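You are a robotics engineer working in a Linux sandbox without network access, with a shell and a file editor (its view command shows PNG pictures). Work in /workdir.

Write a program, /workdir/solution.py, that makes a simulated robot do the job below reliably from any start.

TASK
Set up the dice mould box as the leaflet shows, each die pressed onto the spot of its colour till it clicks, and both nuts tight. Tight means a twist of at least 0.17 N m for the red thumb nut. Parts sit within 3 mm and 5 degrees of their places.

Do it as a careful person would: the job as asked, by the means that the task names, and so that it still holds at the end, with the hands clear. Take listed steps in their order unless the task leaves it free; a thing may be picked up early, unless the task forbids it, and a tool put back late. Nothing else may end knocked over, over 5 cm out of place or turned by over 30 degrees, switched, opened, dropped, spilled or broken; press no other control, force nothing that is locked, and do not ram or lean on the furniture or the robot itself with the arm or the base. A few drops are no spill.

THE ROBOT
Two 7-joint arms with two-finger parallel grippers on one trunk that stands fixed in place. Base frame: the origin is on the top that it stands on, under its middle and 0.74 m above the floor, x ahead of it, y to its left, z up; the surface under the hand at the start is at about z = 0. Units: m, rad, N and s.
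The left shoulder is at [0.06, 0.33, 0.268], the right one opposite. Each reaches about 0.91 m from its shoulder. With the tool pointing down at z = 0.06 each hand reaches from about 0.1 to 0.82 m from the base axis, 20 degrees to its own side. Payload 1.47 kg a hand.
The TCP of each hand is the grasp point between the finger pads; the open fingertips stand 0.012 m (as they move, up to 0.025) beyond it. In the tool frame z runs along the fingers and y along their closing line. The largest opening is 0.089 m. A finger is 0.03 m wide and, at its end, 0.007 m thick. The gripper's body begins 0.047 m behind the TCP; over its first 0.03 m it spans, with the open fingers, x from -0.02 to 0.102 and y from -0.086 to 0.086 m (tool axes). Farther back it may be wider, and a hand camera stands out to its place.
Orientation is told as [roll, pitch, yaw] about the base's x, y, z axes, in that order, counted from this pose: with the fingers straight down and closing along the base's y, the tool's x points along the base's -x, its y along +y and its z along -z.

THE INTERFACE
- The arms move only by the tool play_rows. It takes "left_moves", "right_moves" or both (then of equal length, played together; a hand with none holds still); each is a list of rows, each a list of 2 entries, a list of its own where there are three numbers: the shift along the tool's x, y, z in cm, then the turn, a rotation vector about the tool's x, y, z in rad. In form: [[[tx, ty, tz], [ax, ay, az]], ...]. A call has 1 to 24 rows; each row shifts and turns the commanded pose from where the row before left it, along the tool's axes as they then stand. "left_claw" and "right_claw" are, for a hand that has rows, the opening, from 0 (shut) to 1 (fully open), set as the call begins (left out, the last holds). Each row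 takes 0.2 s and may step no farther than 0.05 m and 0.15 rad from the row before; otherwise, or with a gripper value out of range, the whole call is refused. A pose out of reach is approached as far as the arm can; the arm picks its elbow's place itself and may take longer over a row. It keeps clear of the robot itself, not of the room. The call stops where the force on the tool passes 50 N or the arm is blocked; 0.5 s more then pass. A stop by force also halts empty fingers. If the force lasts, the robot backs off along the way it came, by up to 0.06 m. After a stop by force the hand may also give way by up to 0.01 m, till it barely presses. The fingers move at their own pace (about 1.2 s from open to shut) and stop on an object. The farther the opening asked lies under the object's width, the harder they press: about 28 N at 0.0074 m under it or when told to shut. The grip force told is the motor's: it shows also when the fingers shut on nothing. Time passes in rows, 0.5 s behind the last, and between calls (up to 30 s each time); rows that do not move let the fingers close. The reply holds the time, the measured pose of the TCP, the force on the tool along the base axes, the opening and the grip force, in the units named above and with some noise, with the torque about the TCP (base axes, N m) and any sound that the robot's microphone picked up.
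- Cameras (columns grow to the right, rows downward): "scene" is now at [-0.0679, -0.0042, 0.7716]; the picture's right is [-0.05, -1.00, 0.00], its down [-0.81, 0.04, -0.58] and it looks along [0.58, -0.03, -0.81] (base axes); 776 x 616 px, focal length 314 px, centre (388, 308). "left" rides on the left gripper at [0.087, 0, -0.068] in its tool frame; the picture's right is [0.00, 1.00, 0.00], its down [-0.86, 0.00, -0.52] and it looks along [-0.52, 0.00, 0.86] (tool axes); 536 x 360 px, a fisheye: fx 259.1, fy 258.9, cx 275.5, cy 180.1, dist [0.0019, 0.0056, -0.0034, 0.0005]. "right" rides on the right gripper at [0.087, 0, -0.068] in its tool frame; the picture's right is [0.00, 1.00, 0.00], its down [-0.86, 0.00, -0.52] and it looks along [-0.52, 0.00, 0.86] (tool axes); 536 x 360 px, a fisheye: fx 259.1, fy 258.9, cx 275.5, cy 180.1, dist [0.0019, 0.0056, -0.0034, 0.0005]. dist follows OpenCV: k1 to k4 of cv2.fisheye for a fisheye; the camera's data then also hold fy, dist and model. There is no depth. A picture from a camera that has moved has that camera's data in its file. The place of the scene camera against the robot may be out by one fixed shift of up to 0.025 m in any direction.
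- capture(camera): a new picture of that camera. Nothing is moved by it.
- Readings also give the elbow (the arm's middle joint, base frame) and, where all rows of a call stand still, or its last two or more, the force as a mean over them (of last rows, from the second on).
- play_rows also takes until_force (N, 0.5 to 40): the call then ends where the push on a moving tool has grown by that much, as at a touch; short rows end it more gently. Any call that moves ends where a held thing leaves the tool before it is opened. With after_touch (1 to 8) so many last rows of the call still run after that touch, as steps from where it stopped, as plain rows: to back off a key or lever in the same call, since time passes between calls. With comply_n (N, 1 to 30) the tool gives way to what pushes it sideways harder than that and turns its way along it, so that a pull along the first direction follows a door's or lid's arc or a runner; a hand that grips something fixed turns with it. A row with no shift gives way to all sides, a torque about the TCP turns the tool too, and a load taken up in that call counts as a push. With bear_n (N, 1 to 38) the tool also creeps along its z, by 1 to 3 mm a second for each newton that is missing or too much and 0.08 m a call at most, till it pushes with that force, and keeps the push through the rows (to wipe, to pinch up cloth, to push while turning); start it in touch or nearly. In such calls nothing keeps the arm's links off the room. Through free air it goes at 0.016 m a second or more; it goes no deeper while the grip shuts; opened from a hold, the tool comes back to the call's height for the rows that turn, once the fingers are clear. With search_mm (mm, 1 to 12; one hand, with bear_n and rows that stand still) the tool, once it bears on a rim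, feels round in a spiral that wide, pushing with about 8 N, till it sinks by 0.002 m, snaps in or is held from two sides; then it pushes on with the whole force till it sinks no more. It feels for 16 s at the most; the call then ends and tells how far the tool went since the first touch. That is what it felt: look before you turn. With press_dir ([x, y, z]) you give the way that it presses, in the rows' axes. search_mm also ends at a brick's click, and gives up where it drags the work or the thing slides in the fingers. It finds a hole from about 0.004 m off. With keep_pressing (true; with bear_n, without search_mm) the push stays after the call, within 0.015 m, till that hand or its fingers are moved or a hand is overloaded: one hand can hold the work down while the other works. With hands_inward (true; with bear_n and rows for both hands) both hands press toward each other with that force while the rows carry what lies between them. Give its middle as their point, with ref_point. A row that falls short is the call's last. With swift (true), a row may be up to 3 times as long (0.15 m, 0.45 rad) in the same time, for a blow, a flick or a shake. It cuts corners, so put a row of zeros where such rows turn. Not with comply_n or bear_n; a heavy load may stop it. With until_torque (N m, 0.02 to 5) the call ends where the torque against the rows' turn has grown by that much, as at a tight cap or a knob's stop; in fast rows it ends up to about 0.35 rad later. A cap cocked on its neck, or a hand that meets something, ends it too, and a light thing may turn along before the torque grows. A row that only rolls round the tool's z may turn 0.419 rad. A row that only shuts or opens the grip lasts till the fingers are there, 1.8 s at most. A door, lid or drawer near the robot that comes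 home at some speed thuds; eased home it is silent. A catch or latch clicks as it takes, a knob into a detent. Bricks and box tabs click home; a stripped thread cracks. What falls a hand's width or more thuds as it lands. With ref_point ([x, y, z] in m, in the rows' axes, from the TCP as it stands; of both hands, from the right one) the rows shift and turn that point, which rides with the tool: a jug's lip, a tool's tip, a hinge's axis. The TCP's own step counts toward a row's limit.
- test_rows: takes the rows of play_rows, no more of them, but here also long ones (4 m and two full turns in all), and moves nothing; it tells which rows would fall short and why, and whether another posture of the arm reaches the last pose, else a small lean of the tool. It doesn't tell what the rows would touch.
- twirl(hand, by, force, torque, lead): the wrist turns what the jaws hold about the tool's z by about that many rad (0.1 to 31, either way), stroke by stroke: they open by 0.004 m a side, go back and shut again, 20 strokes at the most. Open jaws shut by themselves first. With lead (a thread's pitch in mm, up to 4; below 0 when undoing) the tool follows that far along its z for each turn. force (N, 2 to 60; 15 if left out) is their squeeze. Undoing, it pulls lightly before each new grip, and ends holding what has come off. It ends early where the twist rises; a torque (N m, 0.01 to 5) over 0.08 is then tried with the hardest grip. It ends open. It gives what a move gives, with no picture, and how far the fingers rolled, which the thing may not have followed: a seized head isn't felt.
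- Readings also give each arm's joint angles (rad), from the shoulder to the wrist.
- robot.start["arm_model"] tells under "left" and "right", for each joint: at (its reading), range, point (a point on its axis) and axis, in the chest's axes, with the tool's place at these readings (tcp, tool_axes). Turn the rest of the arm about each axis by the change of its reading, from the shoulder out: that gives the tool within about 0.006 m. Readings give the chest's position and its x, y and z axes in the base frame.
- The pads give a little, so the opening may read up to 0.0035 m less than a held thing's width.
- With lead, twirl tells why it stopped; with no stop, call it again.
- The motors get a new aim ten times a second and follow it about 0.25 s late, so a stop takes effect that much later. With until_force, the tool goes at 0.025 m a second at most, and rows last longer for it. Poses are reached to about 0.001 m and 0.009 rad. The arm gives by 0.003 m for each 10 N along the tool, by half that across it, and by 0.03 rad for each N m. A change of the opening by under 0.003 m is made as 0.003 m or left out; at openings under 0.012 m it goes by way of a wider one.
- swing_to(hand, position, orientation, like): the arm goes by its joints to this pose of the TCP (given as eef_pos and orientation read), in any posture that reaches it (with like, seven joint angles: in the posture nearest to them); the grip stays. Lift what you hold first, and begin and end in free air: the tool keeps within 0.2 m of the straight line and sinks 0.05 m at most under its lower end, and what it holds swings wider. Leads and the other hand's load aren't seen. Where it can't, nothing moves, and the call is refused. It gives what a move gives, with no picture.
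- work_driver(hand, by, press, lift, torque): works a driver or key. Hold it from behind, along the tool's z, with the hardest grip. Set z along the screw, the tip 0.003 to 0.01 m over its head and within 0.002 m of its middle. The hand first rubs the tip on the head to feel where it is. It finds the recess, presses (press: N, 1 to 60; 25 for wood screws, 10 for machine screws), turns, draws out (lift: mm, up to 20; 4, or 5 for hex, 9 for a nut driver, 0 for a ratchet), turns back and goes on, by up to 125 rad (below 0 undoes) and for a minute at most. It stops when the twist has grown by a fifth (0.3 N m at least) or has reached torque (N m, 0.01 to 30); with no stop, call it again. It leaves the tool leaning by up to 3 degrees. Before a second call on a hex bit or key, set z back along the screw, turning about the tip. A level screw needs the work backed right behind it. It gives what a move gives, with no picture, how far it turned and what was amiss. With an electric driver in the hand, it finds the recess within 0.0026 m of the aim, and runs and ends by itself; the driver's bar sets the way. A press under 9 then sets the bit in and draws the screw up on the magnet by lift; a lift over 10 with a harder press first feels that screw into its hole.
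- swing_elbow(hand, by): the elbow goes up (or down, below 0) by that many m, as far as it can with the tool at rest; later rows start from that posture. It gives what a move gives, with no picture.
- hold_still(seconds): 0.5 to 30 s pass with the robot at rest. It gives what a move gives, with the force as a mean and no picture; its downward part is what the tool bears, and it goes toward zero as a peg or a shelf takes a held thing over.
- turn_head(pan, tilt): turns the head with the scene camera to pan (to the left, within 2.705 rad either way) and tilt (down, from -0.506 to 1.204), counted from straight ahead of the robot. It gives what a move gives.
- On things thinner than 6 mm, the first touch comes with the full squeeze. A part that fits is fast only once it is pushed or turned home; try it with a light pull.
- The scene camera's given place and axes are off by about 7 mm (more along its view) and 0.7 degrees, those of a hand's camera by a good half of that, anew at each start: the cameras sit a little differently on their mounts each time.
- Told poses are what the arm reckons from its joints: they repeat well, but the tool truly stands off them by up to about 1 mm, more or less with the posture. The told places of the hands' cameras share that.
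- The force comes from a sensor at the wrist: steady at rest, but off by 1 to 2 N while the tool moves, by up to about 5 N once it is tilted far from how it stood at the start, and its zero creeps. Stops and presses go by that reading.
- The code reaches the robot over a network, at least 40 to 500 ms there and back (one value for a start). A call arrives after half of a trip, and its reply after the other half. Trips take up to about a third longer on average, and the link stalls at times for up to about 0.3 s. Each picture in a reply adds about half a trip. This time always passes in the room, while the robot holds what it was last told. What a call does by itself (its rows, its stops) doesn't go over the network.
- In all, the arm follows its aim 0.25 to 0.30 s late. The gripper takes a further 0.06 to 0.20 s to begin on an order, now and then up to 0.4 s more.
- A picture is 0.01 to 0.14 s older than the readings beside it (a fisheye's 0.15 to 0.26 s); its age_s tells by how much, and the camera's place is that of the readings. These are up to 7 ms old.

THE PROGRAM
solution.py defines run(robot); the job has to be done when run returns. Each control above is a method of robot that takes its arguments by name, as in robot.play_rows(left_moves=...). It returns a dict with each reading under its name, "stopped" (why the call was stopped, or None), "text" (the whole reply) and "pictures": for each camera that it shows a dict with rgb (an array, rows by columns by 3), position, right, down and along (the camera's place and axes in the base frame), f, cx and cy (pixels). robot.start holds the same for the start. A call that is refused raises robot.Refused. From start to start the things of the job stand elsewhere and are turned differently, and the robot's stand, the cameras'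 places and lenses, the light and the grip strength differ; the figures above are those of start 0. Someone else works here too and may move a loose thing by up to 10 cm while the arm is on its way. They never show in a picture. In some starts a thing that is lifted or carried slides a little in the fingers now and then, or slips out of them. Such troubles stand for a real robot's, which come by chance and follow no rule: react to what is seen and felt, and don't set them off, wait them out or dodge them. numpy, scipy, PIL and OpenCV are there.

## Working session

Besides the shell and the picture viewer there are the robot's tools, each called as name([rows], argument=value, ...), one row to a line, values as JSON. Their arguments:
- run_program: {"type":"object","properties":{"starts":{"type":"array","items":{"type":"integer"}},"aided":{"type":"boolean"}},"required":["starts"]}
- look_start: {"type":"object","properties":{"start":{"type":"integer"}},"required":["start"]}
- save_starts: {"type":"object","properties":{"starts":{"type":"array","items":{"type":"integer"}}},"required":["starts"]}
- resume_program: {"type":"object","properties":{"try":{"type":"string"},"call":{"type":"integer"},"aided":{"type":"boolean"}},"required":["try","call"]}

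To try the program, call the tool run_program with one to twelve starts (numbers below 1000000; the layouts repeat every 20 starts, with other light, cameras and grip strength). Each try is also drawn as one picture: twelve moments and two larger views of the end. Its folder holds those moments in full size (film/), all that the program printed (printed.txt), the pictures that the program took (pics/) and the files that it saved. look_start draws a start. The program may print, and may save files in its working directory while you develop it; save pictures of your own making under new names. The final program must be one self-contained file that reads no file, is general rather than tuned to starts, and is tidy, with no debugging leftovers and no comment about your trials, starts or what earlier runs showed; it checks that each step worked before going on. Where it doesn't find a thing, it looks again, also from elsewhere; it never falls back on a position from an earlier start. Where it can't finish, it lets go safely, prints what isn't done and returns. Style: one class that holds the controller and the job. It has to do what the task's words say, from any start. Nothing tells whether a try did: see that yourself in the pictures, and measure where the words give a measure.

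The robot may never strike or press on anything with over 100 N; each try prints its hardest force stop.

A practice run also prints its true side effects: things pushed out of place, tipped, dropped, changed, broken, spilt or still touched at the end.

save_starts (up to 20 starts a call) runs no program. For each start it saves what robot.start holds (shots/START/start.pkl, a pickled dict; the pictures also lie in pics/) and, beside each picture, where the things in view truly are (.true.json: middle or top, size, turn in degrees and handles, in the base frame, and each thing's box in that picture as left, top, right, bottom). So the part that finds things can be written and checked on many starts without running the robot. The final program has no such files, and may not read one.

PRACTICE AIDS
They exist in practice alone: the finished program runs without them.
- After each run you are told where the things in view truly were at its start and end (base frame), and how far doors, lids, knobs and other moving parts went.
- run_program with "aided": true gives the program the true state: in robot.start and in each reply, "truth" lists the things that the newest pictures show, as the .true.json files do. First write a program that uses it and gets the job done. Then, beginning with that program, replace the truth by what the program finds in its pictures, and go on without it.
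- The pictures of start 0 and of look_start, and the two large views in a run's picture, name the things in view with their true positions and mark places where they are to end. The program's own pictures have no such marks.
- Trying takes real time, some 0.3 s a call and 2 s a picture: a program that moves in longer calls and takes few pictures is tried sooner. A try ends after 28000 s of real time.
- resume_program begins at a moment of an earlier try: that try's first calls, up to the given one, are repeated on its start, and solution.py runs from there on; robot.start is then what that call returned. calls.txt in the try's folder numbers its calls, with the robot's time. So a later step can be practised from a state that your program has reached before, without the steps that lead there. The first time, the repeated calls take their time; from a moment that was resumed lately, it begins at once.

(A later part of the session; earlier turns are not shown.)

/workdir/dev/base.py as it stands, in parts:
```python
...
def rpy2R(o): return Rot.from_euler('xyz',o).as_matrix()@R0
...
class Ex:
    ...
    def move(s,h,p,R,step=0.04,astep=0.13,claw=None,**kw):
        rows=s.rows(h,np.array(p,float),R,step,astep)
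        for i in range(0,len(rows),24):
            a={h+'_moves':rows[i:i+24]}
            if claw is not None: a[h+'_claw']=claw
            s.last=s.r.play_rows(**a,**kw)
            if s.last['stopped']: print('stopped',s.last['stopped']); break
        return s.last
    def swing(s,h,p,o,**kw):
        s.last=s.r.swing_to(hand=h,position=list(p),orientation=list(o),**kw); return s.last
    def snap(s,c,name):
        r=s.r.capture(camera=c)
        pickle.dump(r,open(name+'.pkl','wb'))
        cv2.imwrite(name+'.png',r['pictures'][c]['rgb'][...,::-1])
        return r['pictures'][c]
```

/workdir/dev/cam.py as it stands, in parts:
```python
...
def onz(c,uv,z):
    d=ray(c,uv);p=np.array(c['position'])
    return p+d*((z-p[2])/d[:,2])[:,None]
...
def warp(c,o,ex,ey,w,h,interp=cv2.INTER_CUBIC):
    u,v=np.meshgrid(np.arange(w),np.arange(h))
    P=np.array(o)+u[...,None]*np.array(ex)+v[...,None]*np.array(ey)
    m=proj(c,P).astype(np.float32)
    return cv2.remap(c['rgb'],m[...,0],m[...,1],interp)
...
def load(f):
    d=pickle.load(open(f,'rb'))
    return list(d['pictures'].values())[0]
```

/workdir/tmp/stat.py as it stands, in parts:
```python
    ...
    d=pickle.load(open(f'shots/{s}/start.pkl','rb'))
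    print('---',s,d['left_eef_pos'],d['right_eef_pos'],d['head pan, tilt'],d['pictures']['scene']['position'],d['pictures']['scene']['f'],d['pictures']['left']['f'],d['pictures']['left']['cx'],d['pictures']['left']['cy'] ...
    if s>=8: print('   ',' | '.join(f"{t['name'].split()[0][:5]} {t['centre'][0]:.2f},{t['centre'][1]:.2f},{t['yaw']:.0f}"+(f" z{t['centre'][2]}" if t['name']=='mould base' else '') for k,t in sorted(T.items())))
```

run_program(starts=[0])

```text
start 0: the program ran to its end; ended at 22 s after 21 calls; force stops 0; side effects: none; picture: runs/005_start0/film.png
truly, at the start (base frame, m): mould base middle [0.526, 0.01, 0.044], turned -150.0 degrees; grooved post middle [0.364, 0.166, 0.029], turned 78.0 degrees; grooved post middle [0.596, 0.255, 0.029], turned -12.0 degrees; grooved post middle [0.338, 0.214, 0.029], turned 29.0 degrees; grooved post middle [0.541, 0.184, 0.029], turned -93.0 degrees; long acrylic wall middle [0.433, 0.275, 0.03], turned 89.0 degrees; long acrylic wall middle [0.489, 0.274, 0.03], turned 89.0 degrees; short acrylic wall middle [0.436, 0.41, 0.03], turned 89.0 degrees; short acrylic wall middle [0.492, 0.409, 0.03], turned 89.0 degrees; clamp frame middle [0.435, -0.3, 0.005], turned 88.0 degrees; red four-sided die middle [0.336, -0.128, 0.006], turned 6.0 degrees; orange six-sided die middle [0.613, -0.339, 0.01], turned -174.0 degrees; yellow eight-sided die middle [0.528, -0.232, 0.009], turned 177.0 degrees; green ten-sided die middle [0.664, -0.368, 0.01], turned -130.0 degrees; pink percentile die middle [0.552, -0.325, 0.01], turned -15.0 degrees; blue twelve-sided die middle [0.566, -0.173, 0.01], turned 177.0 degrees
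truly, at the end (base frame, m): mould base middle [0.526, 0.01, 0.044], turned -150.0 degrees; grooved post middle [0.364, 0.166, 0.029], turned 78.0 degrees; grooved post middle [0.596, 0.255, 0.029], turned -12.0 degrees; grooved post middle [0.338, 0.214, 0.029], turned 29.0 degrees; grooved post middle [0.541, 0.184, 0.029], turned -93.0 degrees; long acrylic wall middle [0.433, 0.275, 0.03], turned 89.0 degrees; long acrylic wall middle [0.489, 0.274, 0.03], turned 89.0 degrees; short acrylic wall middle [0.436, 0.41, 0.03], turned 89.0 degrees; short acrylic wall middle [0.492, 0.409, 0.03], turned 89.0 degrees; clamp frame middle [0.435, -0.3, 0.005], turned 88.0 degrees; red four-sided die middle [0.336, -0.128, 0.006], turned 6.0 degrees; orange six-sided die middle [0.613, -0.339, 0.01], turned -174.0 degrees; yellow eight-sided die middle [0.528, -0.232, 0.009], turned 177.0 degrees; green ten-sided die middle [0.664, -0.368, 0.01], turned -130.0 degrees; pink percentile die middle [0.552, -0.325, 0.01], turned -15.0 degrees; blue twelve-sided die middle [0.566, -0.173, 0.01], turned 177.0 degrees
[0.2568, 0.1403, 0.1236] [0.003, -0.501, 3.127]
[0.2654, 0.0499, 0.1251] [0.002, -0.501, 3.127]
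[0.272, -0.0389, 0.1249] [-0.005, -0.499, 3.135]
[0.2758, -0.1203, 0.1249] [0.0, -0.501, 3.131]
[0.2117, -0.1212, 0.2347] [0.002, -0.499, 3.131]
[0.2054, -0.0397, 0.2349] [0.004, -0.499, 3.131]
[0.2001, 0.0506, 0.2353] [-0.005, -0.499, 3.126]
[0.1935, 0.1399, 0.2349] [-0.002, -0.498, 3.128]
```

```bash
cd /workdir; python3 -c "
import cv2,numpy as np
im=[cv2.resize(cv2.imread(f'runs/005_start0/b{i}.png')[::-1,::-1],None,fx=1.8,fy=1.8,interpolation=cv2.INTER_CUBIC) for i in range(8)]
cv2.imwrite('tmp/a.png',np.vstack([np.hstack([im[4],im[6]]),np.hstack([im[3],im[1]])]))
"
```

```text
(no output)
```

View /workdir/tmp/a.png

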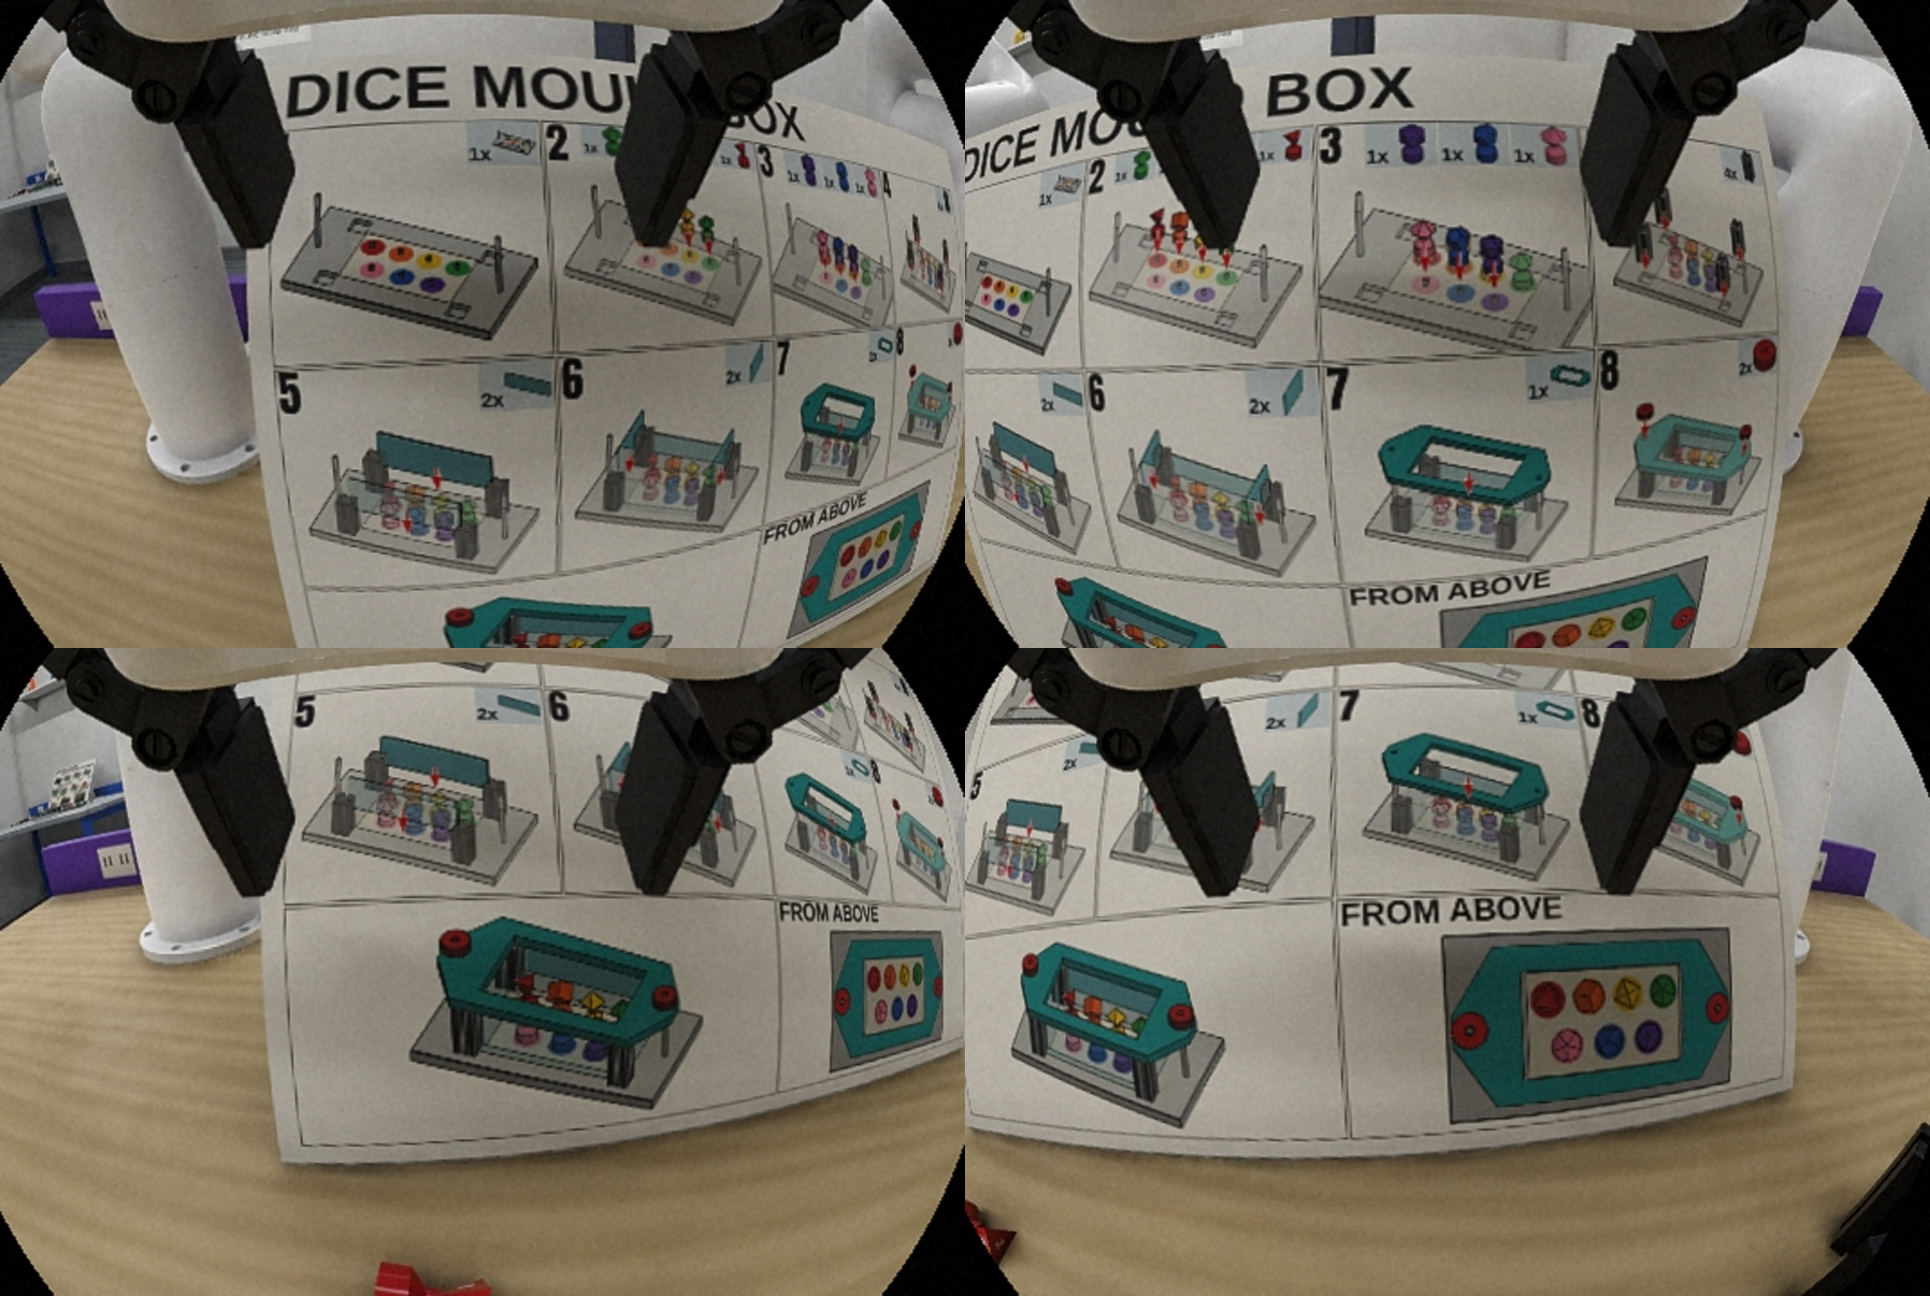

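```bash
cd /workdir; cat > tmp/leaf.py <<'E'
import sys;sys.path.insert(0,'dev')
from cam import *
ex=np.array([-0.073,0.997,0]);up=np.array([-0.5,-0.036,0.866]);o=np.array([0.282,-0.197,0.0])+up*0.30
r=0.00018
def pan(i,u0,v0,w,h):
    c=load(f'runs/005_start0/b{i}.pkl')
    return warp(c,o+ex*u0-up*v0,ex*r,-up*r,int(w/r),int(h/r))
a=np.hstack([pan(5,0.10,0.02,0.12,0.11),pan(7,0.30,0.02,0.12,0.11)])
b=np.hstack([pan(5,0.10,0.11,0.12,0.10),pan(7,0.30,0.11,0.12,0.10)])
m=np.vstack([a,b]).astype(float)
cv2.imwrite('tmp/a.png',(255*(m/255)**0.7*1.2).clip(0,255).astype('uint8')[...,::-1])
E
python3 tmp/leaf.py
cat >> dev/base.py <<'E'
    def look(s,h,T,yaw,dist,name,pitch=0.0,off=0.0):
        R=rpy2R([0,pitch,yaw])
        a=np.radians(31)+off
        d=R@np.array([-np.sin(a),0,np.cos(a)])
        cam=np.array(T)-d*dist
        p=cam-R@np.array([0.087,0,-0.068])
        s.move(h,p,R)
        s.last=s.r.hold_still(seconds=0.5)
        return s.snap(h,name)
E
cat > dev/e1.py <<'E'
def run(robot):
    e=Ex(robot)
    D={'red':(0.336,-0.128),'yel':(0.528,-0.232),'blu':(0.566,-0.173),'pin':(0.552,-0.325),'ora':(0.613,-0.339),'gre':(0.664,-0.368),'pur':(0.555,-0.44)}
    e.move('left',[0.4,0.35,0.27],rpy2R([0,0,0]))
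    for k in ['pur','gre','ora','pin','yel','blu']:
        e.look('right',list(D[k])+[0.01],0,0.125,k+'0',off=-0.1)
    e.move('right',[0.5,-0.3,0.15],rpy2R([0,0,-1.57]))
    for k in ['blu','yel','pin','ora','gre','pur']:
        e.look('right',list(D[k])+[0.01],-1.57,0.125,k+'1',off=-0.1)
    e.move('right',[0.45,-0.3,0.15],rpy2R([0,0,-3.1]))
    for k in ['red','yel','blu','pin','ora','gre','pur']:
        e.look('right',list(D[k])+[0.01],-3.1,0.125,k+'2',off=-0.1)
    e.look('right',[0.435,-0.3,0.01],-3.1,0.25,'frame',off=-0.3)
    e.move('right',[0.45,-0.35,0.25],rpy2R([0,0,-1.57]))
    e.look('left',[0.526,0.01,0.01],0,0.22,'base0',off=-0.2)
    e.look('left',[0.526,0.01,0.01],2.1,0.2,'base1',off=-0.2)
    e.look('left',[0.364,0.166,0.057],1.36,0.12,'post0',off=-0.3)
    e.look('left',[0.364,0.166,0.057],2.93,0.12,'post1',off=-0.3)
    e.look('left',[0.364,0.166,0.03],2.2,0.15,'post2',off=0.0)
    e.look('left',[0.46,0.33,0.03],3.0,0.2,'rack0',off=-0.2)
    e.look('left',[0.46,0.33,0.03],1.57,0.2,'rack1',off=-0.2)
    e.look('left',[0.32,0.30,0.005],3.1,0.15,'nut',off=-0.2)
E
cat dev/base.py dev/e1.py > solution.py
```

```text
(no output)
```

View /workdir/tmp/a.png

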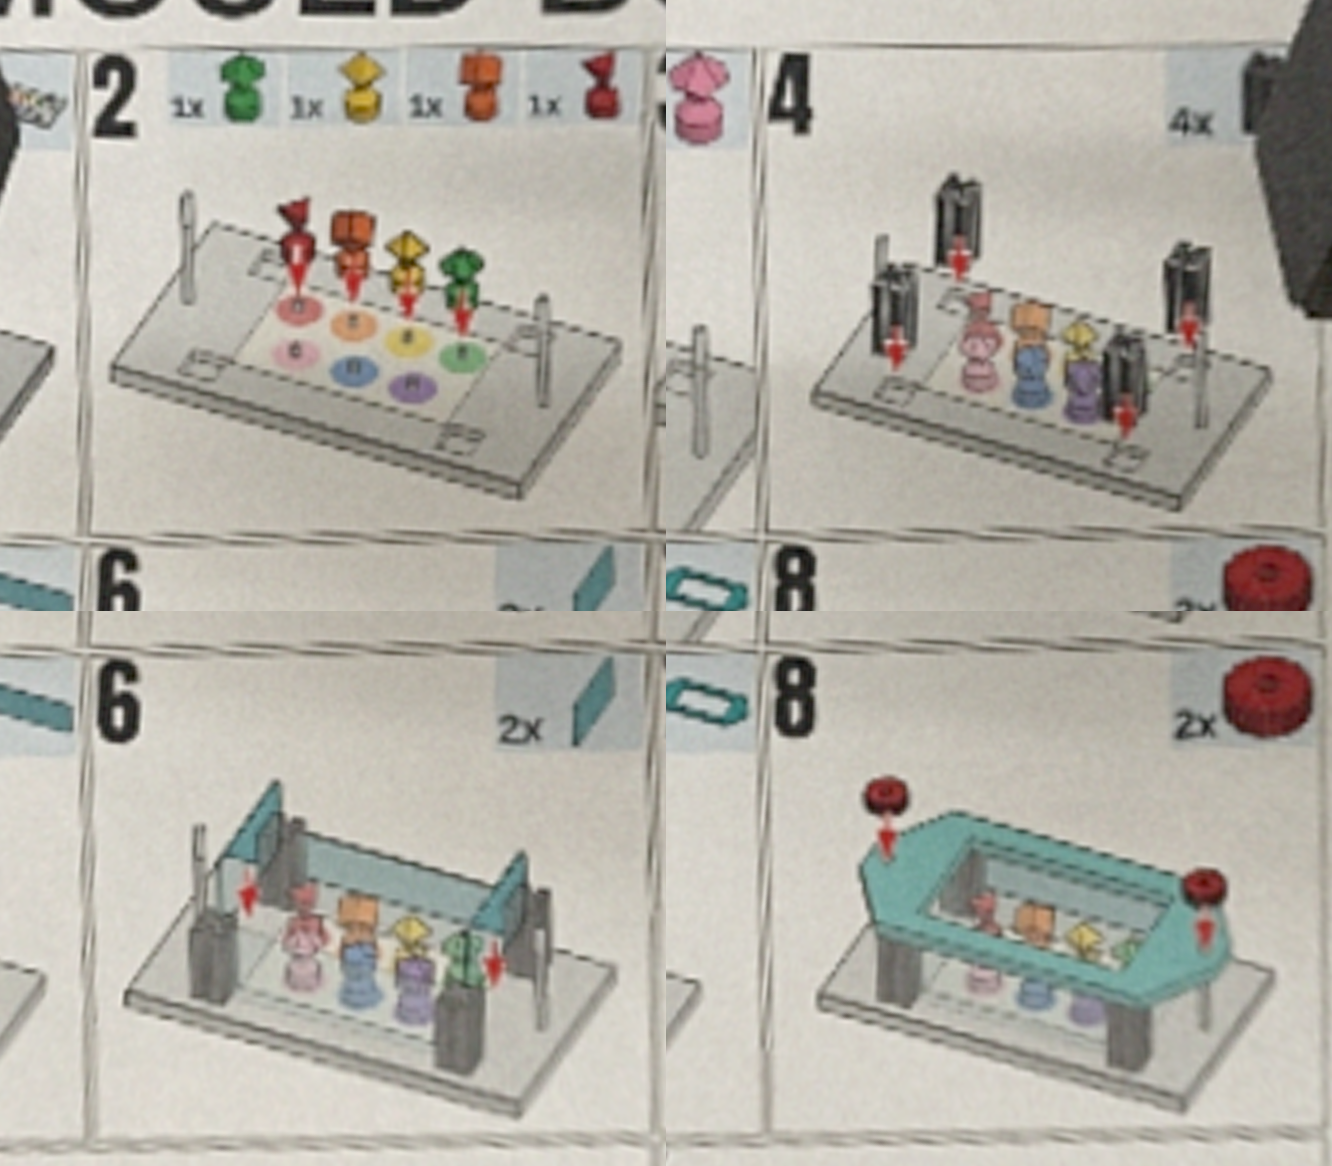

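run_program(starts=[0])

```text
start 0: the program ran to its end; ended at 93 s after 88 calls; force stops 0; side effects: none; picture: runs/006_start0/film.png
truly, at the start (base frame, m): mould base middle [0.526, 0.01, 0.044], turned -150.0 degrees; grooved post middle [0.364, 0.166, 0.029], turned 78.0 degrees; grooved post middle [0.596, 0.255, 0.029], turned -12.0 degrees; grooved post middle [0.338, 0.214, 0.029], turned 29.0 degrees; grooved post middle [0.541, 0.184, 0.029], turned -93.0 degrees; long acrylic wall middle [0.433, 0.275, 0.03], turned 89.0 degrees; long acrylic wall middle [0.489, 0.274, 0.03], turned 89.0 degrees; short acrylic wall middle [0.436, 0.41, 0.03], turned 89.0 degrees; short acrylic wall middle [0.492, 0.409, 0.03], turned 89.0 degrees; clamp frame middle [0.435, -0.3, 0.005], turned 88.0 degrees; red four-sided die middle [0.336, -0.128, 0.006], turned 6.0 degrees; orange six-sided die middle [0.613, -0.339, 0.01], turned -174.0 degrees; yellow eight-sided die middle [0.528, -0.232, 0.009], turned 177.0 degrees; green ten-sided die middle [0.664, -0.368, 0.01], turned -130.0 degrees; pink percentile die middle [0.552, -0.325, 0.01], turned -15.0 degrees; blue twelve-sided die middle [0.566, -0.173, 0.01], turned 177.0 degrees
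truly, at the end (base frame, m): mould base middle [0.526, 0.01, 0.044], turned -150.0 degrees; grooved post middle [0.364, 0.166, 0.029], turned 78.0 degrees; grooved post middle [0.596, 0.255, 0.029], turned -12.0 degrees; grooved post middle [0.338, 0.214, 0.029], turned 29.0 degrees; grooved post middle [0.541, 0.184, 0.029], turned -93.0 degrees; long acrylic wall middle [0.433, 0.275, 0.03], turned 89.0 degrees; long acrylic wall middle [0.489, 0.274, 0.03], turned 89.0 degrees; short acrylic wall middle [0.436, 0.41, 0.03], turned 89.0 degrees; clamp frame middle [0.435, -0.3, 0.005], turned 88.0 degrees; red four-sided die middle [0.336, -0.128, 0.006], turned 6.0 degrees; orange six-sided die middle [0.613, -0.339, 0.01], turned -174.0 degrees; yellow eight-sided die middle [0.528, -0.232, 0.009], turned 177.0 degrees; green ten-sided die middle [0.664, -0.368, 0.01], turned -130.0 degrees; pink percentile die middle [0.552, -0.325, 0.01], turned -15.0 degrees; blue twelve-sided die middle [0.491, -0.163, 0.01], turned -7.0 degrees; purple twenty-sided die middle [0.56, -0.434, 0.01], turned 68.0 degrees
```

```bash
cd /workdir; cat > tmp/v.py <<'E'
import sys;sys.path.insert(0,'dev')
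from cam import *
rows=[]
for j in range(3):
    r=[]
    for k in ['red','ora','yel','gre','pin','blu','pur']:
        try: im=load(f'runs/006_start0/{k}{j}.pkl')['rgb']
        except: im=np.zeros((360,536,3),'uint8')
        r.append(cv2.resize(im[140:270,210:340],None,fx=2.2,fy=2.2,interpolation=cv2.INTER_CUBIC))
    rows.append(np.hstack(r))
cv2.imwrite('tmp/a.png',np.vstack(rows)[...,::-1])
L=[load(f'runs/006_start0/{k}.pkl')['rgb'] for k in 'base0 base1 frame post0 post1 post2 rack0 rack1 nut'.split()]
m=np.vstack([np.hstack(L[i:i+3]) for i in (0,3,6)])
cv2.imwrite('tmp/b.png',cv2.resize(m,None,fx=1.2,fy=1.2,interpolation=cv2.INTER_CUBIC)[...,::-1])
E
python3 tmp/v.py
```

```text
(no output)
```

View /workdir/tmp/a.png

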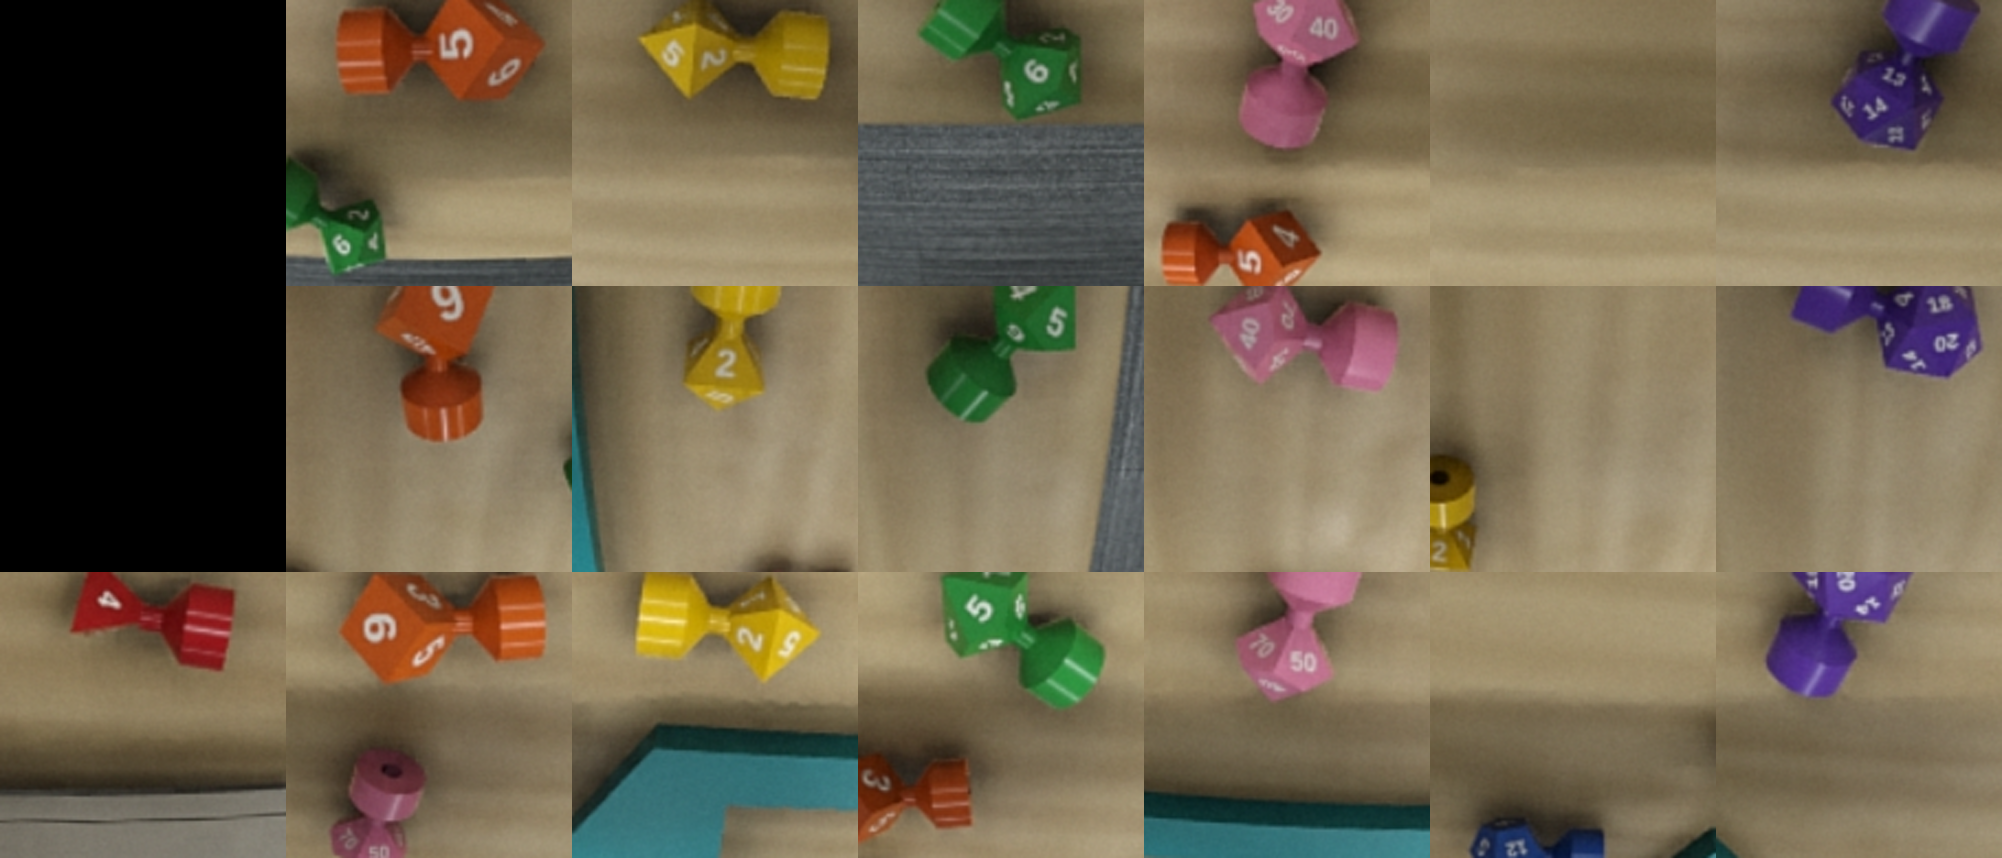

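View /workdir/tmp/b.png

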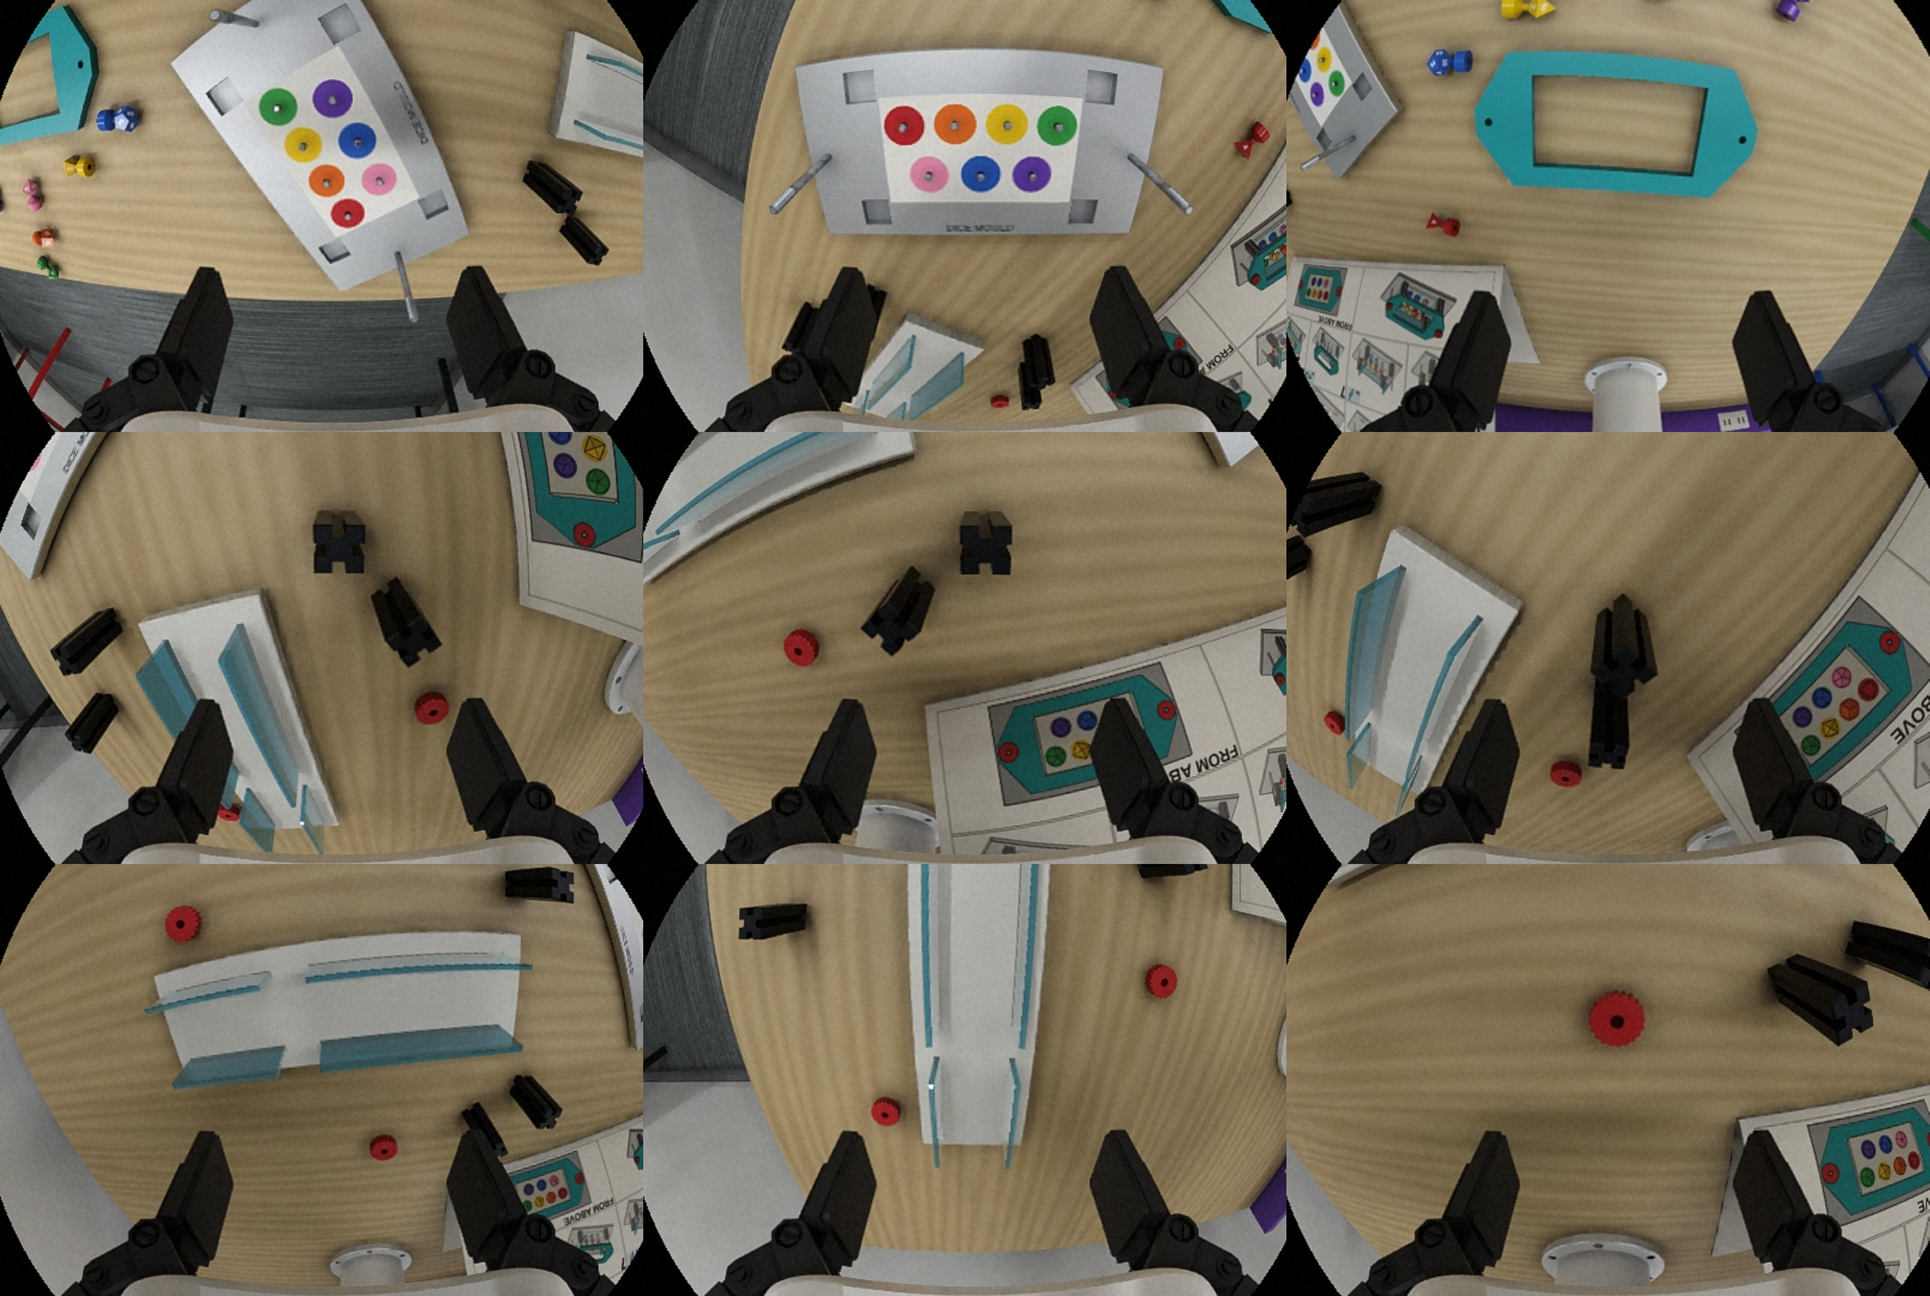

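```bash
cd /workdir; python3 - <<'E'
s=open('dev/base.py').read()
s=s.replace("r=s.r.capture(camera=c)\n","r=s.r.capture(camera=c); r['state']={k:v for k,v in s.last.items() if k!='pictures'}\n")
s=s.replace("pitch=0.0,off=0.0):\n        R=rpy2R([0,pitch,yaw])","pitch=0.0,off=0.0,roll=0.0):\n        R=rpy2R([roll,pitch,yaw])")
open('dev/base.py','w').write(s)
E
cat > dev/e1.py <<'E'
def run(robot):
    e=Ex(robot)
    B=[0.526,0.01,0.012]
    e.move('right',[0.45,-0.45,0.25],rpy2R([0,0,0]))
    for h,sg in (('left',1),('right',-1)):
        i=0
        for yaw in (0,1,2,3,4,5):
            e.look(h,B,sg*yaw,0.21,f'{h}{i}',off=-0.2); i+=1
            print(h,yaw,e.last[h+'_joint angles'],e.last[h+'_eef_pos'])
        for yaw,pitch,roll in ((4.2,0.4,0),(4.2,-0.4,0),(3,0,0.4),(3,0,-0.4),(1.5,0.4,0),(1.5,-0.4,0),(0.3,-0.4,0),(0.3,0,0.4),(0.3,0,-0.4)):
            e.look(h,B,sg*yaw,0.24,f'{h}{i}',off=-0.1,pitch=pitch,roll=roll); i+=1
            print(h,yaw,pitch,roll,e.last[h+'_joint angles'],e.last[h+'_eef_pos'])
        e.move(h,[0.45,sg*0.4,0.25],rpy2R([0,0,0]))
    # gripper seen by the other hand
    e.move('left',[0.5,0.05,0.2],rpy2R([0,0,0]))
    R=rpy2R([0,-1.03,1.57])
    e.move('right',[0.5,-0.3,0.25],rpy2R([0,0,0.3]))
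    e.swing('right',[0.5,-0.12,0.2],[0,-1.03,1.57])
    for j,(yaw,cl) in enumerate(((0,1),(0,0),(1.57,0),(1.57,0.25),(1.57,1),(3.14,0.25))):
        e.move('left',[0.5,0.05,0.2],rpy2R([0,0,yaw]),claw=cl)
        e.last=robot.hold_still(seconds=2)
        print(e.last['left_grip_width'],e.last['left_gripper_force'])
        e.snap('right',f'g{j}'); e.snap('left',f'own{j}')
E
cat dev/base.py dev/e1.py > solution.py
```

```text
(no output)
```

run_program(starts=[0])

```text
start 0: the program ran to its end; ended at 146 s after 120 calls; force stops 0; side effects: none; picture: runs/007_start0/film.png
truly, at the start (base frame, m): mould base middle [0.526, 0.01, 0.044], turned -150.0 degrees; grooved post middle [0.364, 0.166, 0.029], turned 78.0 degrees; grooved post middle [0.596, 0.255, 0.029], turned -12.0 degrees; grooved post middle [0.338, 0.214, 0.029], turned 29.0 degrees; grooved post middle [0.541, 0.184, 0.029], turned -93.0 degrees; long acrylic wall middle [0.433, 0.275, 0.03], turned 89.0 degrees; long acrylic wall middle [0.489, 0.274, 0.03], turned 89.0 degrees; short acrylic wall middle [0.436, 0.41, 0.03], turned 89.0 degrees; short acrylic wall middle [0.492, 0.409, 0.03], turned 89.0 degrees; clamp frame middle [0.435, -0.3, 0.005], turned 88.0 degrees; red four-sided die middle [0.336, -0.128, 0.006], turned 6.0 degrees; orange six-sided die middle [0.613, -0.339, 0.01], turned -174.0 degrees; yellow eight-sided die middle [0.528, -0.232, 0.009], turned 177.0 degrees; green ten-sided die middle [0.664, -0.368, 0.01], turned -130.0 degrees; pink percentile die middle [0.552, -0.325, 0.01], turned -15.0 degrees; blue twelve-sided die middle [0.566, -0.173, 0.01], turned 177.0 degrees
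truly, at the end (base frame, m): mould base middle [0.526, 0.01, 0.044], turned -150.0 degrees; grooved post middle [0.364, 0.166, 0.029], turned 78.0 degrees; grooved post middle [0.596, 0.255, 0.029], turned -12.0 degrees; grooved post middle [0.338, 0.214, 0.029], turned 29.0 degrees; grooved post middle [0.541, 0.184, 0.029], turned -93.0 degrees; long acrylic wall middle [0.433, 0.275, 0.03], turned 89.0 degrees; long acrylic wall middle [0.489, 0.274, 0.03], turned 89.0 degrees; short acrylic wall middle [0.436, 0.41, 0.03], turned 89.0 degrees; short acrylic wall middle [0.492, 0.409, 0.03], turned 89.0 degrees; clamp frame middle [0.435, -0.3, 0.005], turned 88.0 degrees; red four-sided die middle [0.336, -0.128, 0.006], turned 6.0 degrees; orange six-sided die middle [0.613, -0.339, 0.01], turned -174.0 degrees; yellow eight-sided die middle [0.528, -0.232, 0.009], turned 177.0 degrees; green ten-sided die middle [0.664, -0.368, 0.01], turned -130.0 degrees; pink percentile die middle [0.552, -0.325, 0.01], turned -15.0 degrees; blue twelve-sided die middle [0.566, -0.173, 0.01], turned 177.0 degrees
46, 0.1423]
left 3 [1.639, 0.888, -1.353, 1.775, 0.916, 1.274, -0.099] [0.5097, 0.0124, 0.1422]
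left 4 [1.627, 1.03, -1.431, 1.691, 1.038, 1.393, 0.881] [0.5155, -0.0025, 0.142]
left 5 [1.585, 1.138, -1.499, 1.63, 1.145, 1.478, 1.852] [0.5297, -0.006, 0.1423]
left 4.2 0.4 0 [1.745, 1.229, -1.518, 1.559, 0.84, 1.412, 1.297] [0.5048, -0.0279, 0.155]
left 4.2 -0.4 0 [1.22, 0.901, -1.278, 1.642, 1.183, 1.571, 0.798] [0.5615, 0.0725, 0.1438]
left 3 0 0.4 [1.365, 0.721, -1.255, 1.855, 1.155, 1.299, -0.44] [0.5497, 0.0658, 0.1496]
left 3 0 -0.4 [1.431, 1.157, -1.285, 1.157, 0.689, 1.578, 0.225] [0.5327, -0.0495, 0.1489]
left 1.5 0.4 0 [1.363, 0.485, -1.093, 1.953, 0.962, 1.077, -1.836] [0.5299, 0.0538, 0.1562]
left 1.5 -0.4 0 [1.36, 1.049, -1.049, 1.119, 0.501, 1.555, -1.159] [0.5208, -0.0622, 0.143]
left 0.3 -0.4 0 [1.998, 0.508, -1.243, 2.159, 0.201, 0.637, -2.15] [0.4568, -0.0116, 0.1435]
left 0.3 0 0.4 [1.103, 1.019, -0.77, 0.897, 0.374, 1.712, -2.321] [0.5286, -0.0498, 0.1492]
left 0.3 0 -0.4 [1.395, 0.147, -0.918, 2.26, 0.717, 0.611, -2.901] [0.4938, 0.0603, 0.1491]
right 0 [2.92, -0.852, -1.977, 1.597, -0.815, 1.251, -2.047] [0.5417, 0.0105, 0.1416]
right 1 [2.943, -0.698, -2.119, 1.677, -0.649, 1.145, -1.143] [0.5352, -0.0041, 0.142]
right 2 [2.909, -0.661, -2.089, 1.747, -0.639, 1.119, -0.115] [0.5189, -0.0051, 0.1422]
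right 3 [2.93, -0.66, -2.087, 1.754, -0.635, 1.112, 0.909] [0.509, 0.0069, 0.1416]
right 4 [2.967, -0.74, -2.059, 1.674, -0.702, 1.169, 1.951] [0.5152, 0.0232, 0.1418]
right 5 [3.054, -0.717, -2.176, 1.607, -0.628, 1.157, 2.88] [0.5308, 0.0262, 0.1418]
right 4.2 0.4 0 [3.061, -1.216, -1.59, 1.443, -1.339, 1.794, 2.758] [0.516, 0.0381, 0.1497]
right 4.2 -0.4 0 [2.553, -1.545, -1.374, 1.618, -1.194, 1.557, 2.126] [0.5618, -0.0528, 0.1437]
right 3 0 0.4 [3.061, -1.285, -1.585, 1.203, -1.19, 1.833, 1.538] [0.5448, 0.016, 0.1464]
right 3 0 -0.4 [2.452, -1.56, -1.372, 1.819, -1.295, 1.421, 0.993] [0.5497, -0.0456, 0.1488]
right 1.5 0.4 0 [2.463, -1.639, -1.304, 1.89, -1.384, 1.485, -0.417] [0.5296, -0.0339, 0.1555]
right 1.5 -0.4 0 [3.065, -1.302, -1.52, 1.381, -1.363, 1.813, -0.328] [0.5228, 0.0463, 0.1467]
right 0.3 -0.4 0 [2.829, -1.241, -1.461, 1.988, -1.59, 1.695, -1.169] [0.4569, 0.0311, 0.1439]
right 0.3 0 0.4 [2.328, -1.606, -1.346, 2.149, -1.508, 1.381, -1.501] [0.4946, -0.0412, 0.149]
right 0.3 0 -0.4 [3.056, -1.297, -1.52, 1.36, -1.311, 1.84, -1.55] [0.5181, 0.0374, 0.1495]
0.0889 0.0
0.0 21.1
0.0 20.9
0.022 0.1
0.0886 0.0
0.0223 0.0
```

```bash
cd /workdir; cat > tmp/v.py <<'E'
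import sys;sys.path.insert(0,'dev')
from cam import *
L=[]
for j in range(6):
    d=pickle.load(open(f'runs/007_start0/g{j}.pkl','rb')); c=d['pictures']['right']; p=np.array(d['state']['left_eef_pos'])
    r=0.0004
    yy={0:-0.0,1:0,2:-0.015,3:-0.015,4:-0.015,5:0}[j]
    im=warp(c,p+[-0.12,yy,0.2],[r,0,0],[0,0,-r],600,600)
    im=(255*(im/255)**0.6).astype('uint8')
    for k in range(-12,13,2):
        x=int(300+k*0.01/r); cv2.line(im,(x,590),(x,600),(255,0,0),1); 
        if k%4==0: cv2.putText(im,str(k*10),(x-10,585),0,0.4,(255,0,0))
    for k in range(-4,21,2):
        y=int(500-k*0.01/r); cv2.line(im,(0,y),(10,y),(255,0,0),1); cv2.putText(im,str(k*10),(12,y+4),0,0.4,(255,0,0))
    cv2.drawMarker(im,(300,500),(0,255,0),0,8)
    L.append(im)
cv2.imwrite('tmp/a.png',np.vstack([np.hstack(L[:3]),np.hstack(L[3:])])[...,::-1])
print(c['position'],c['along'])
E
python3 tmp/v.py
```

```text
[ 0.5    -0.2227  0.1602] [-0.0029  1.      0.0014]
```

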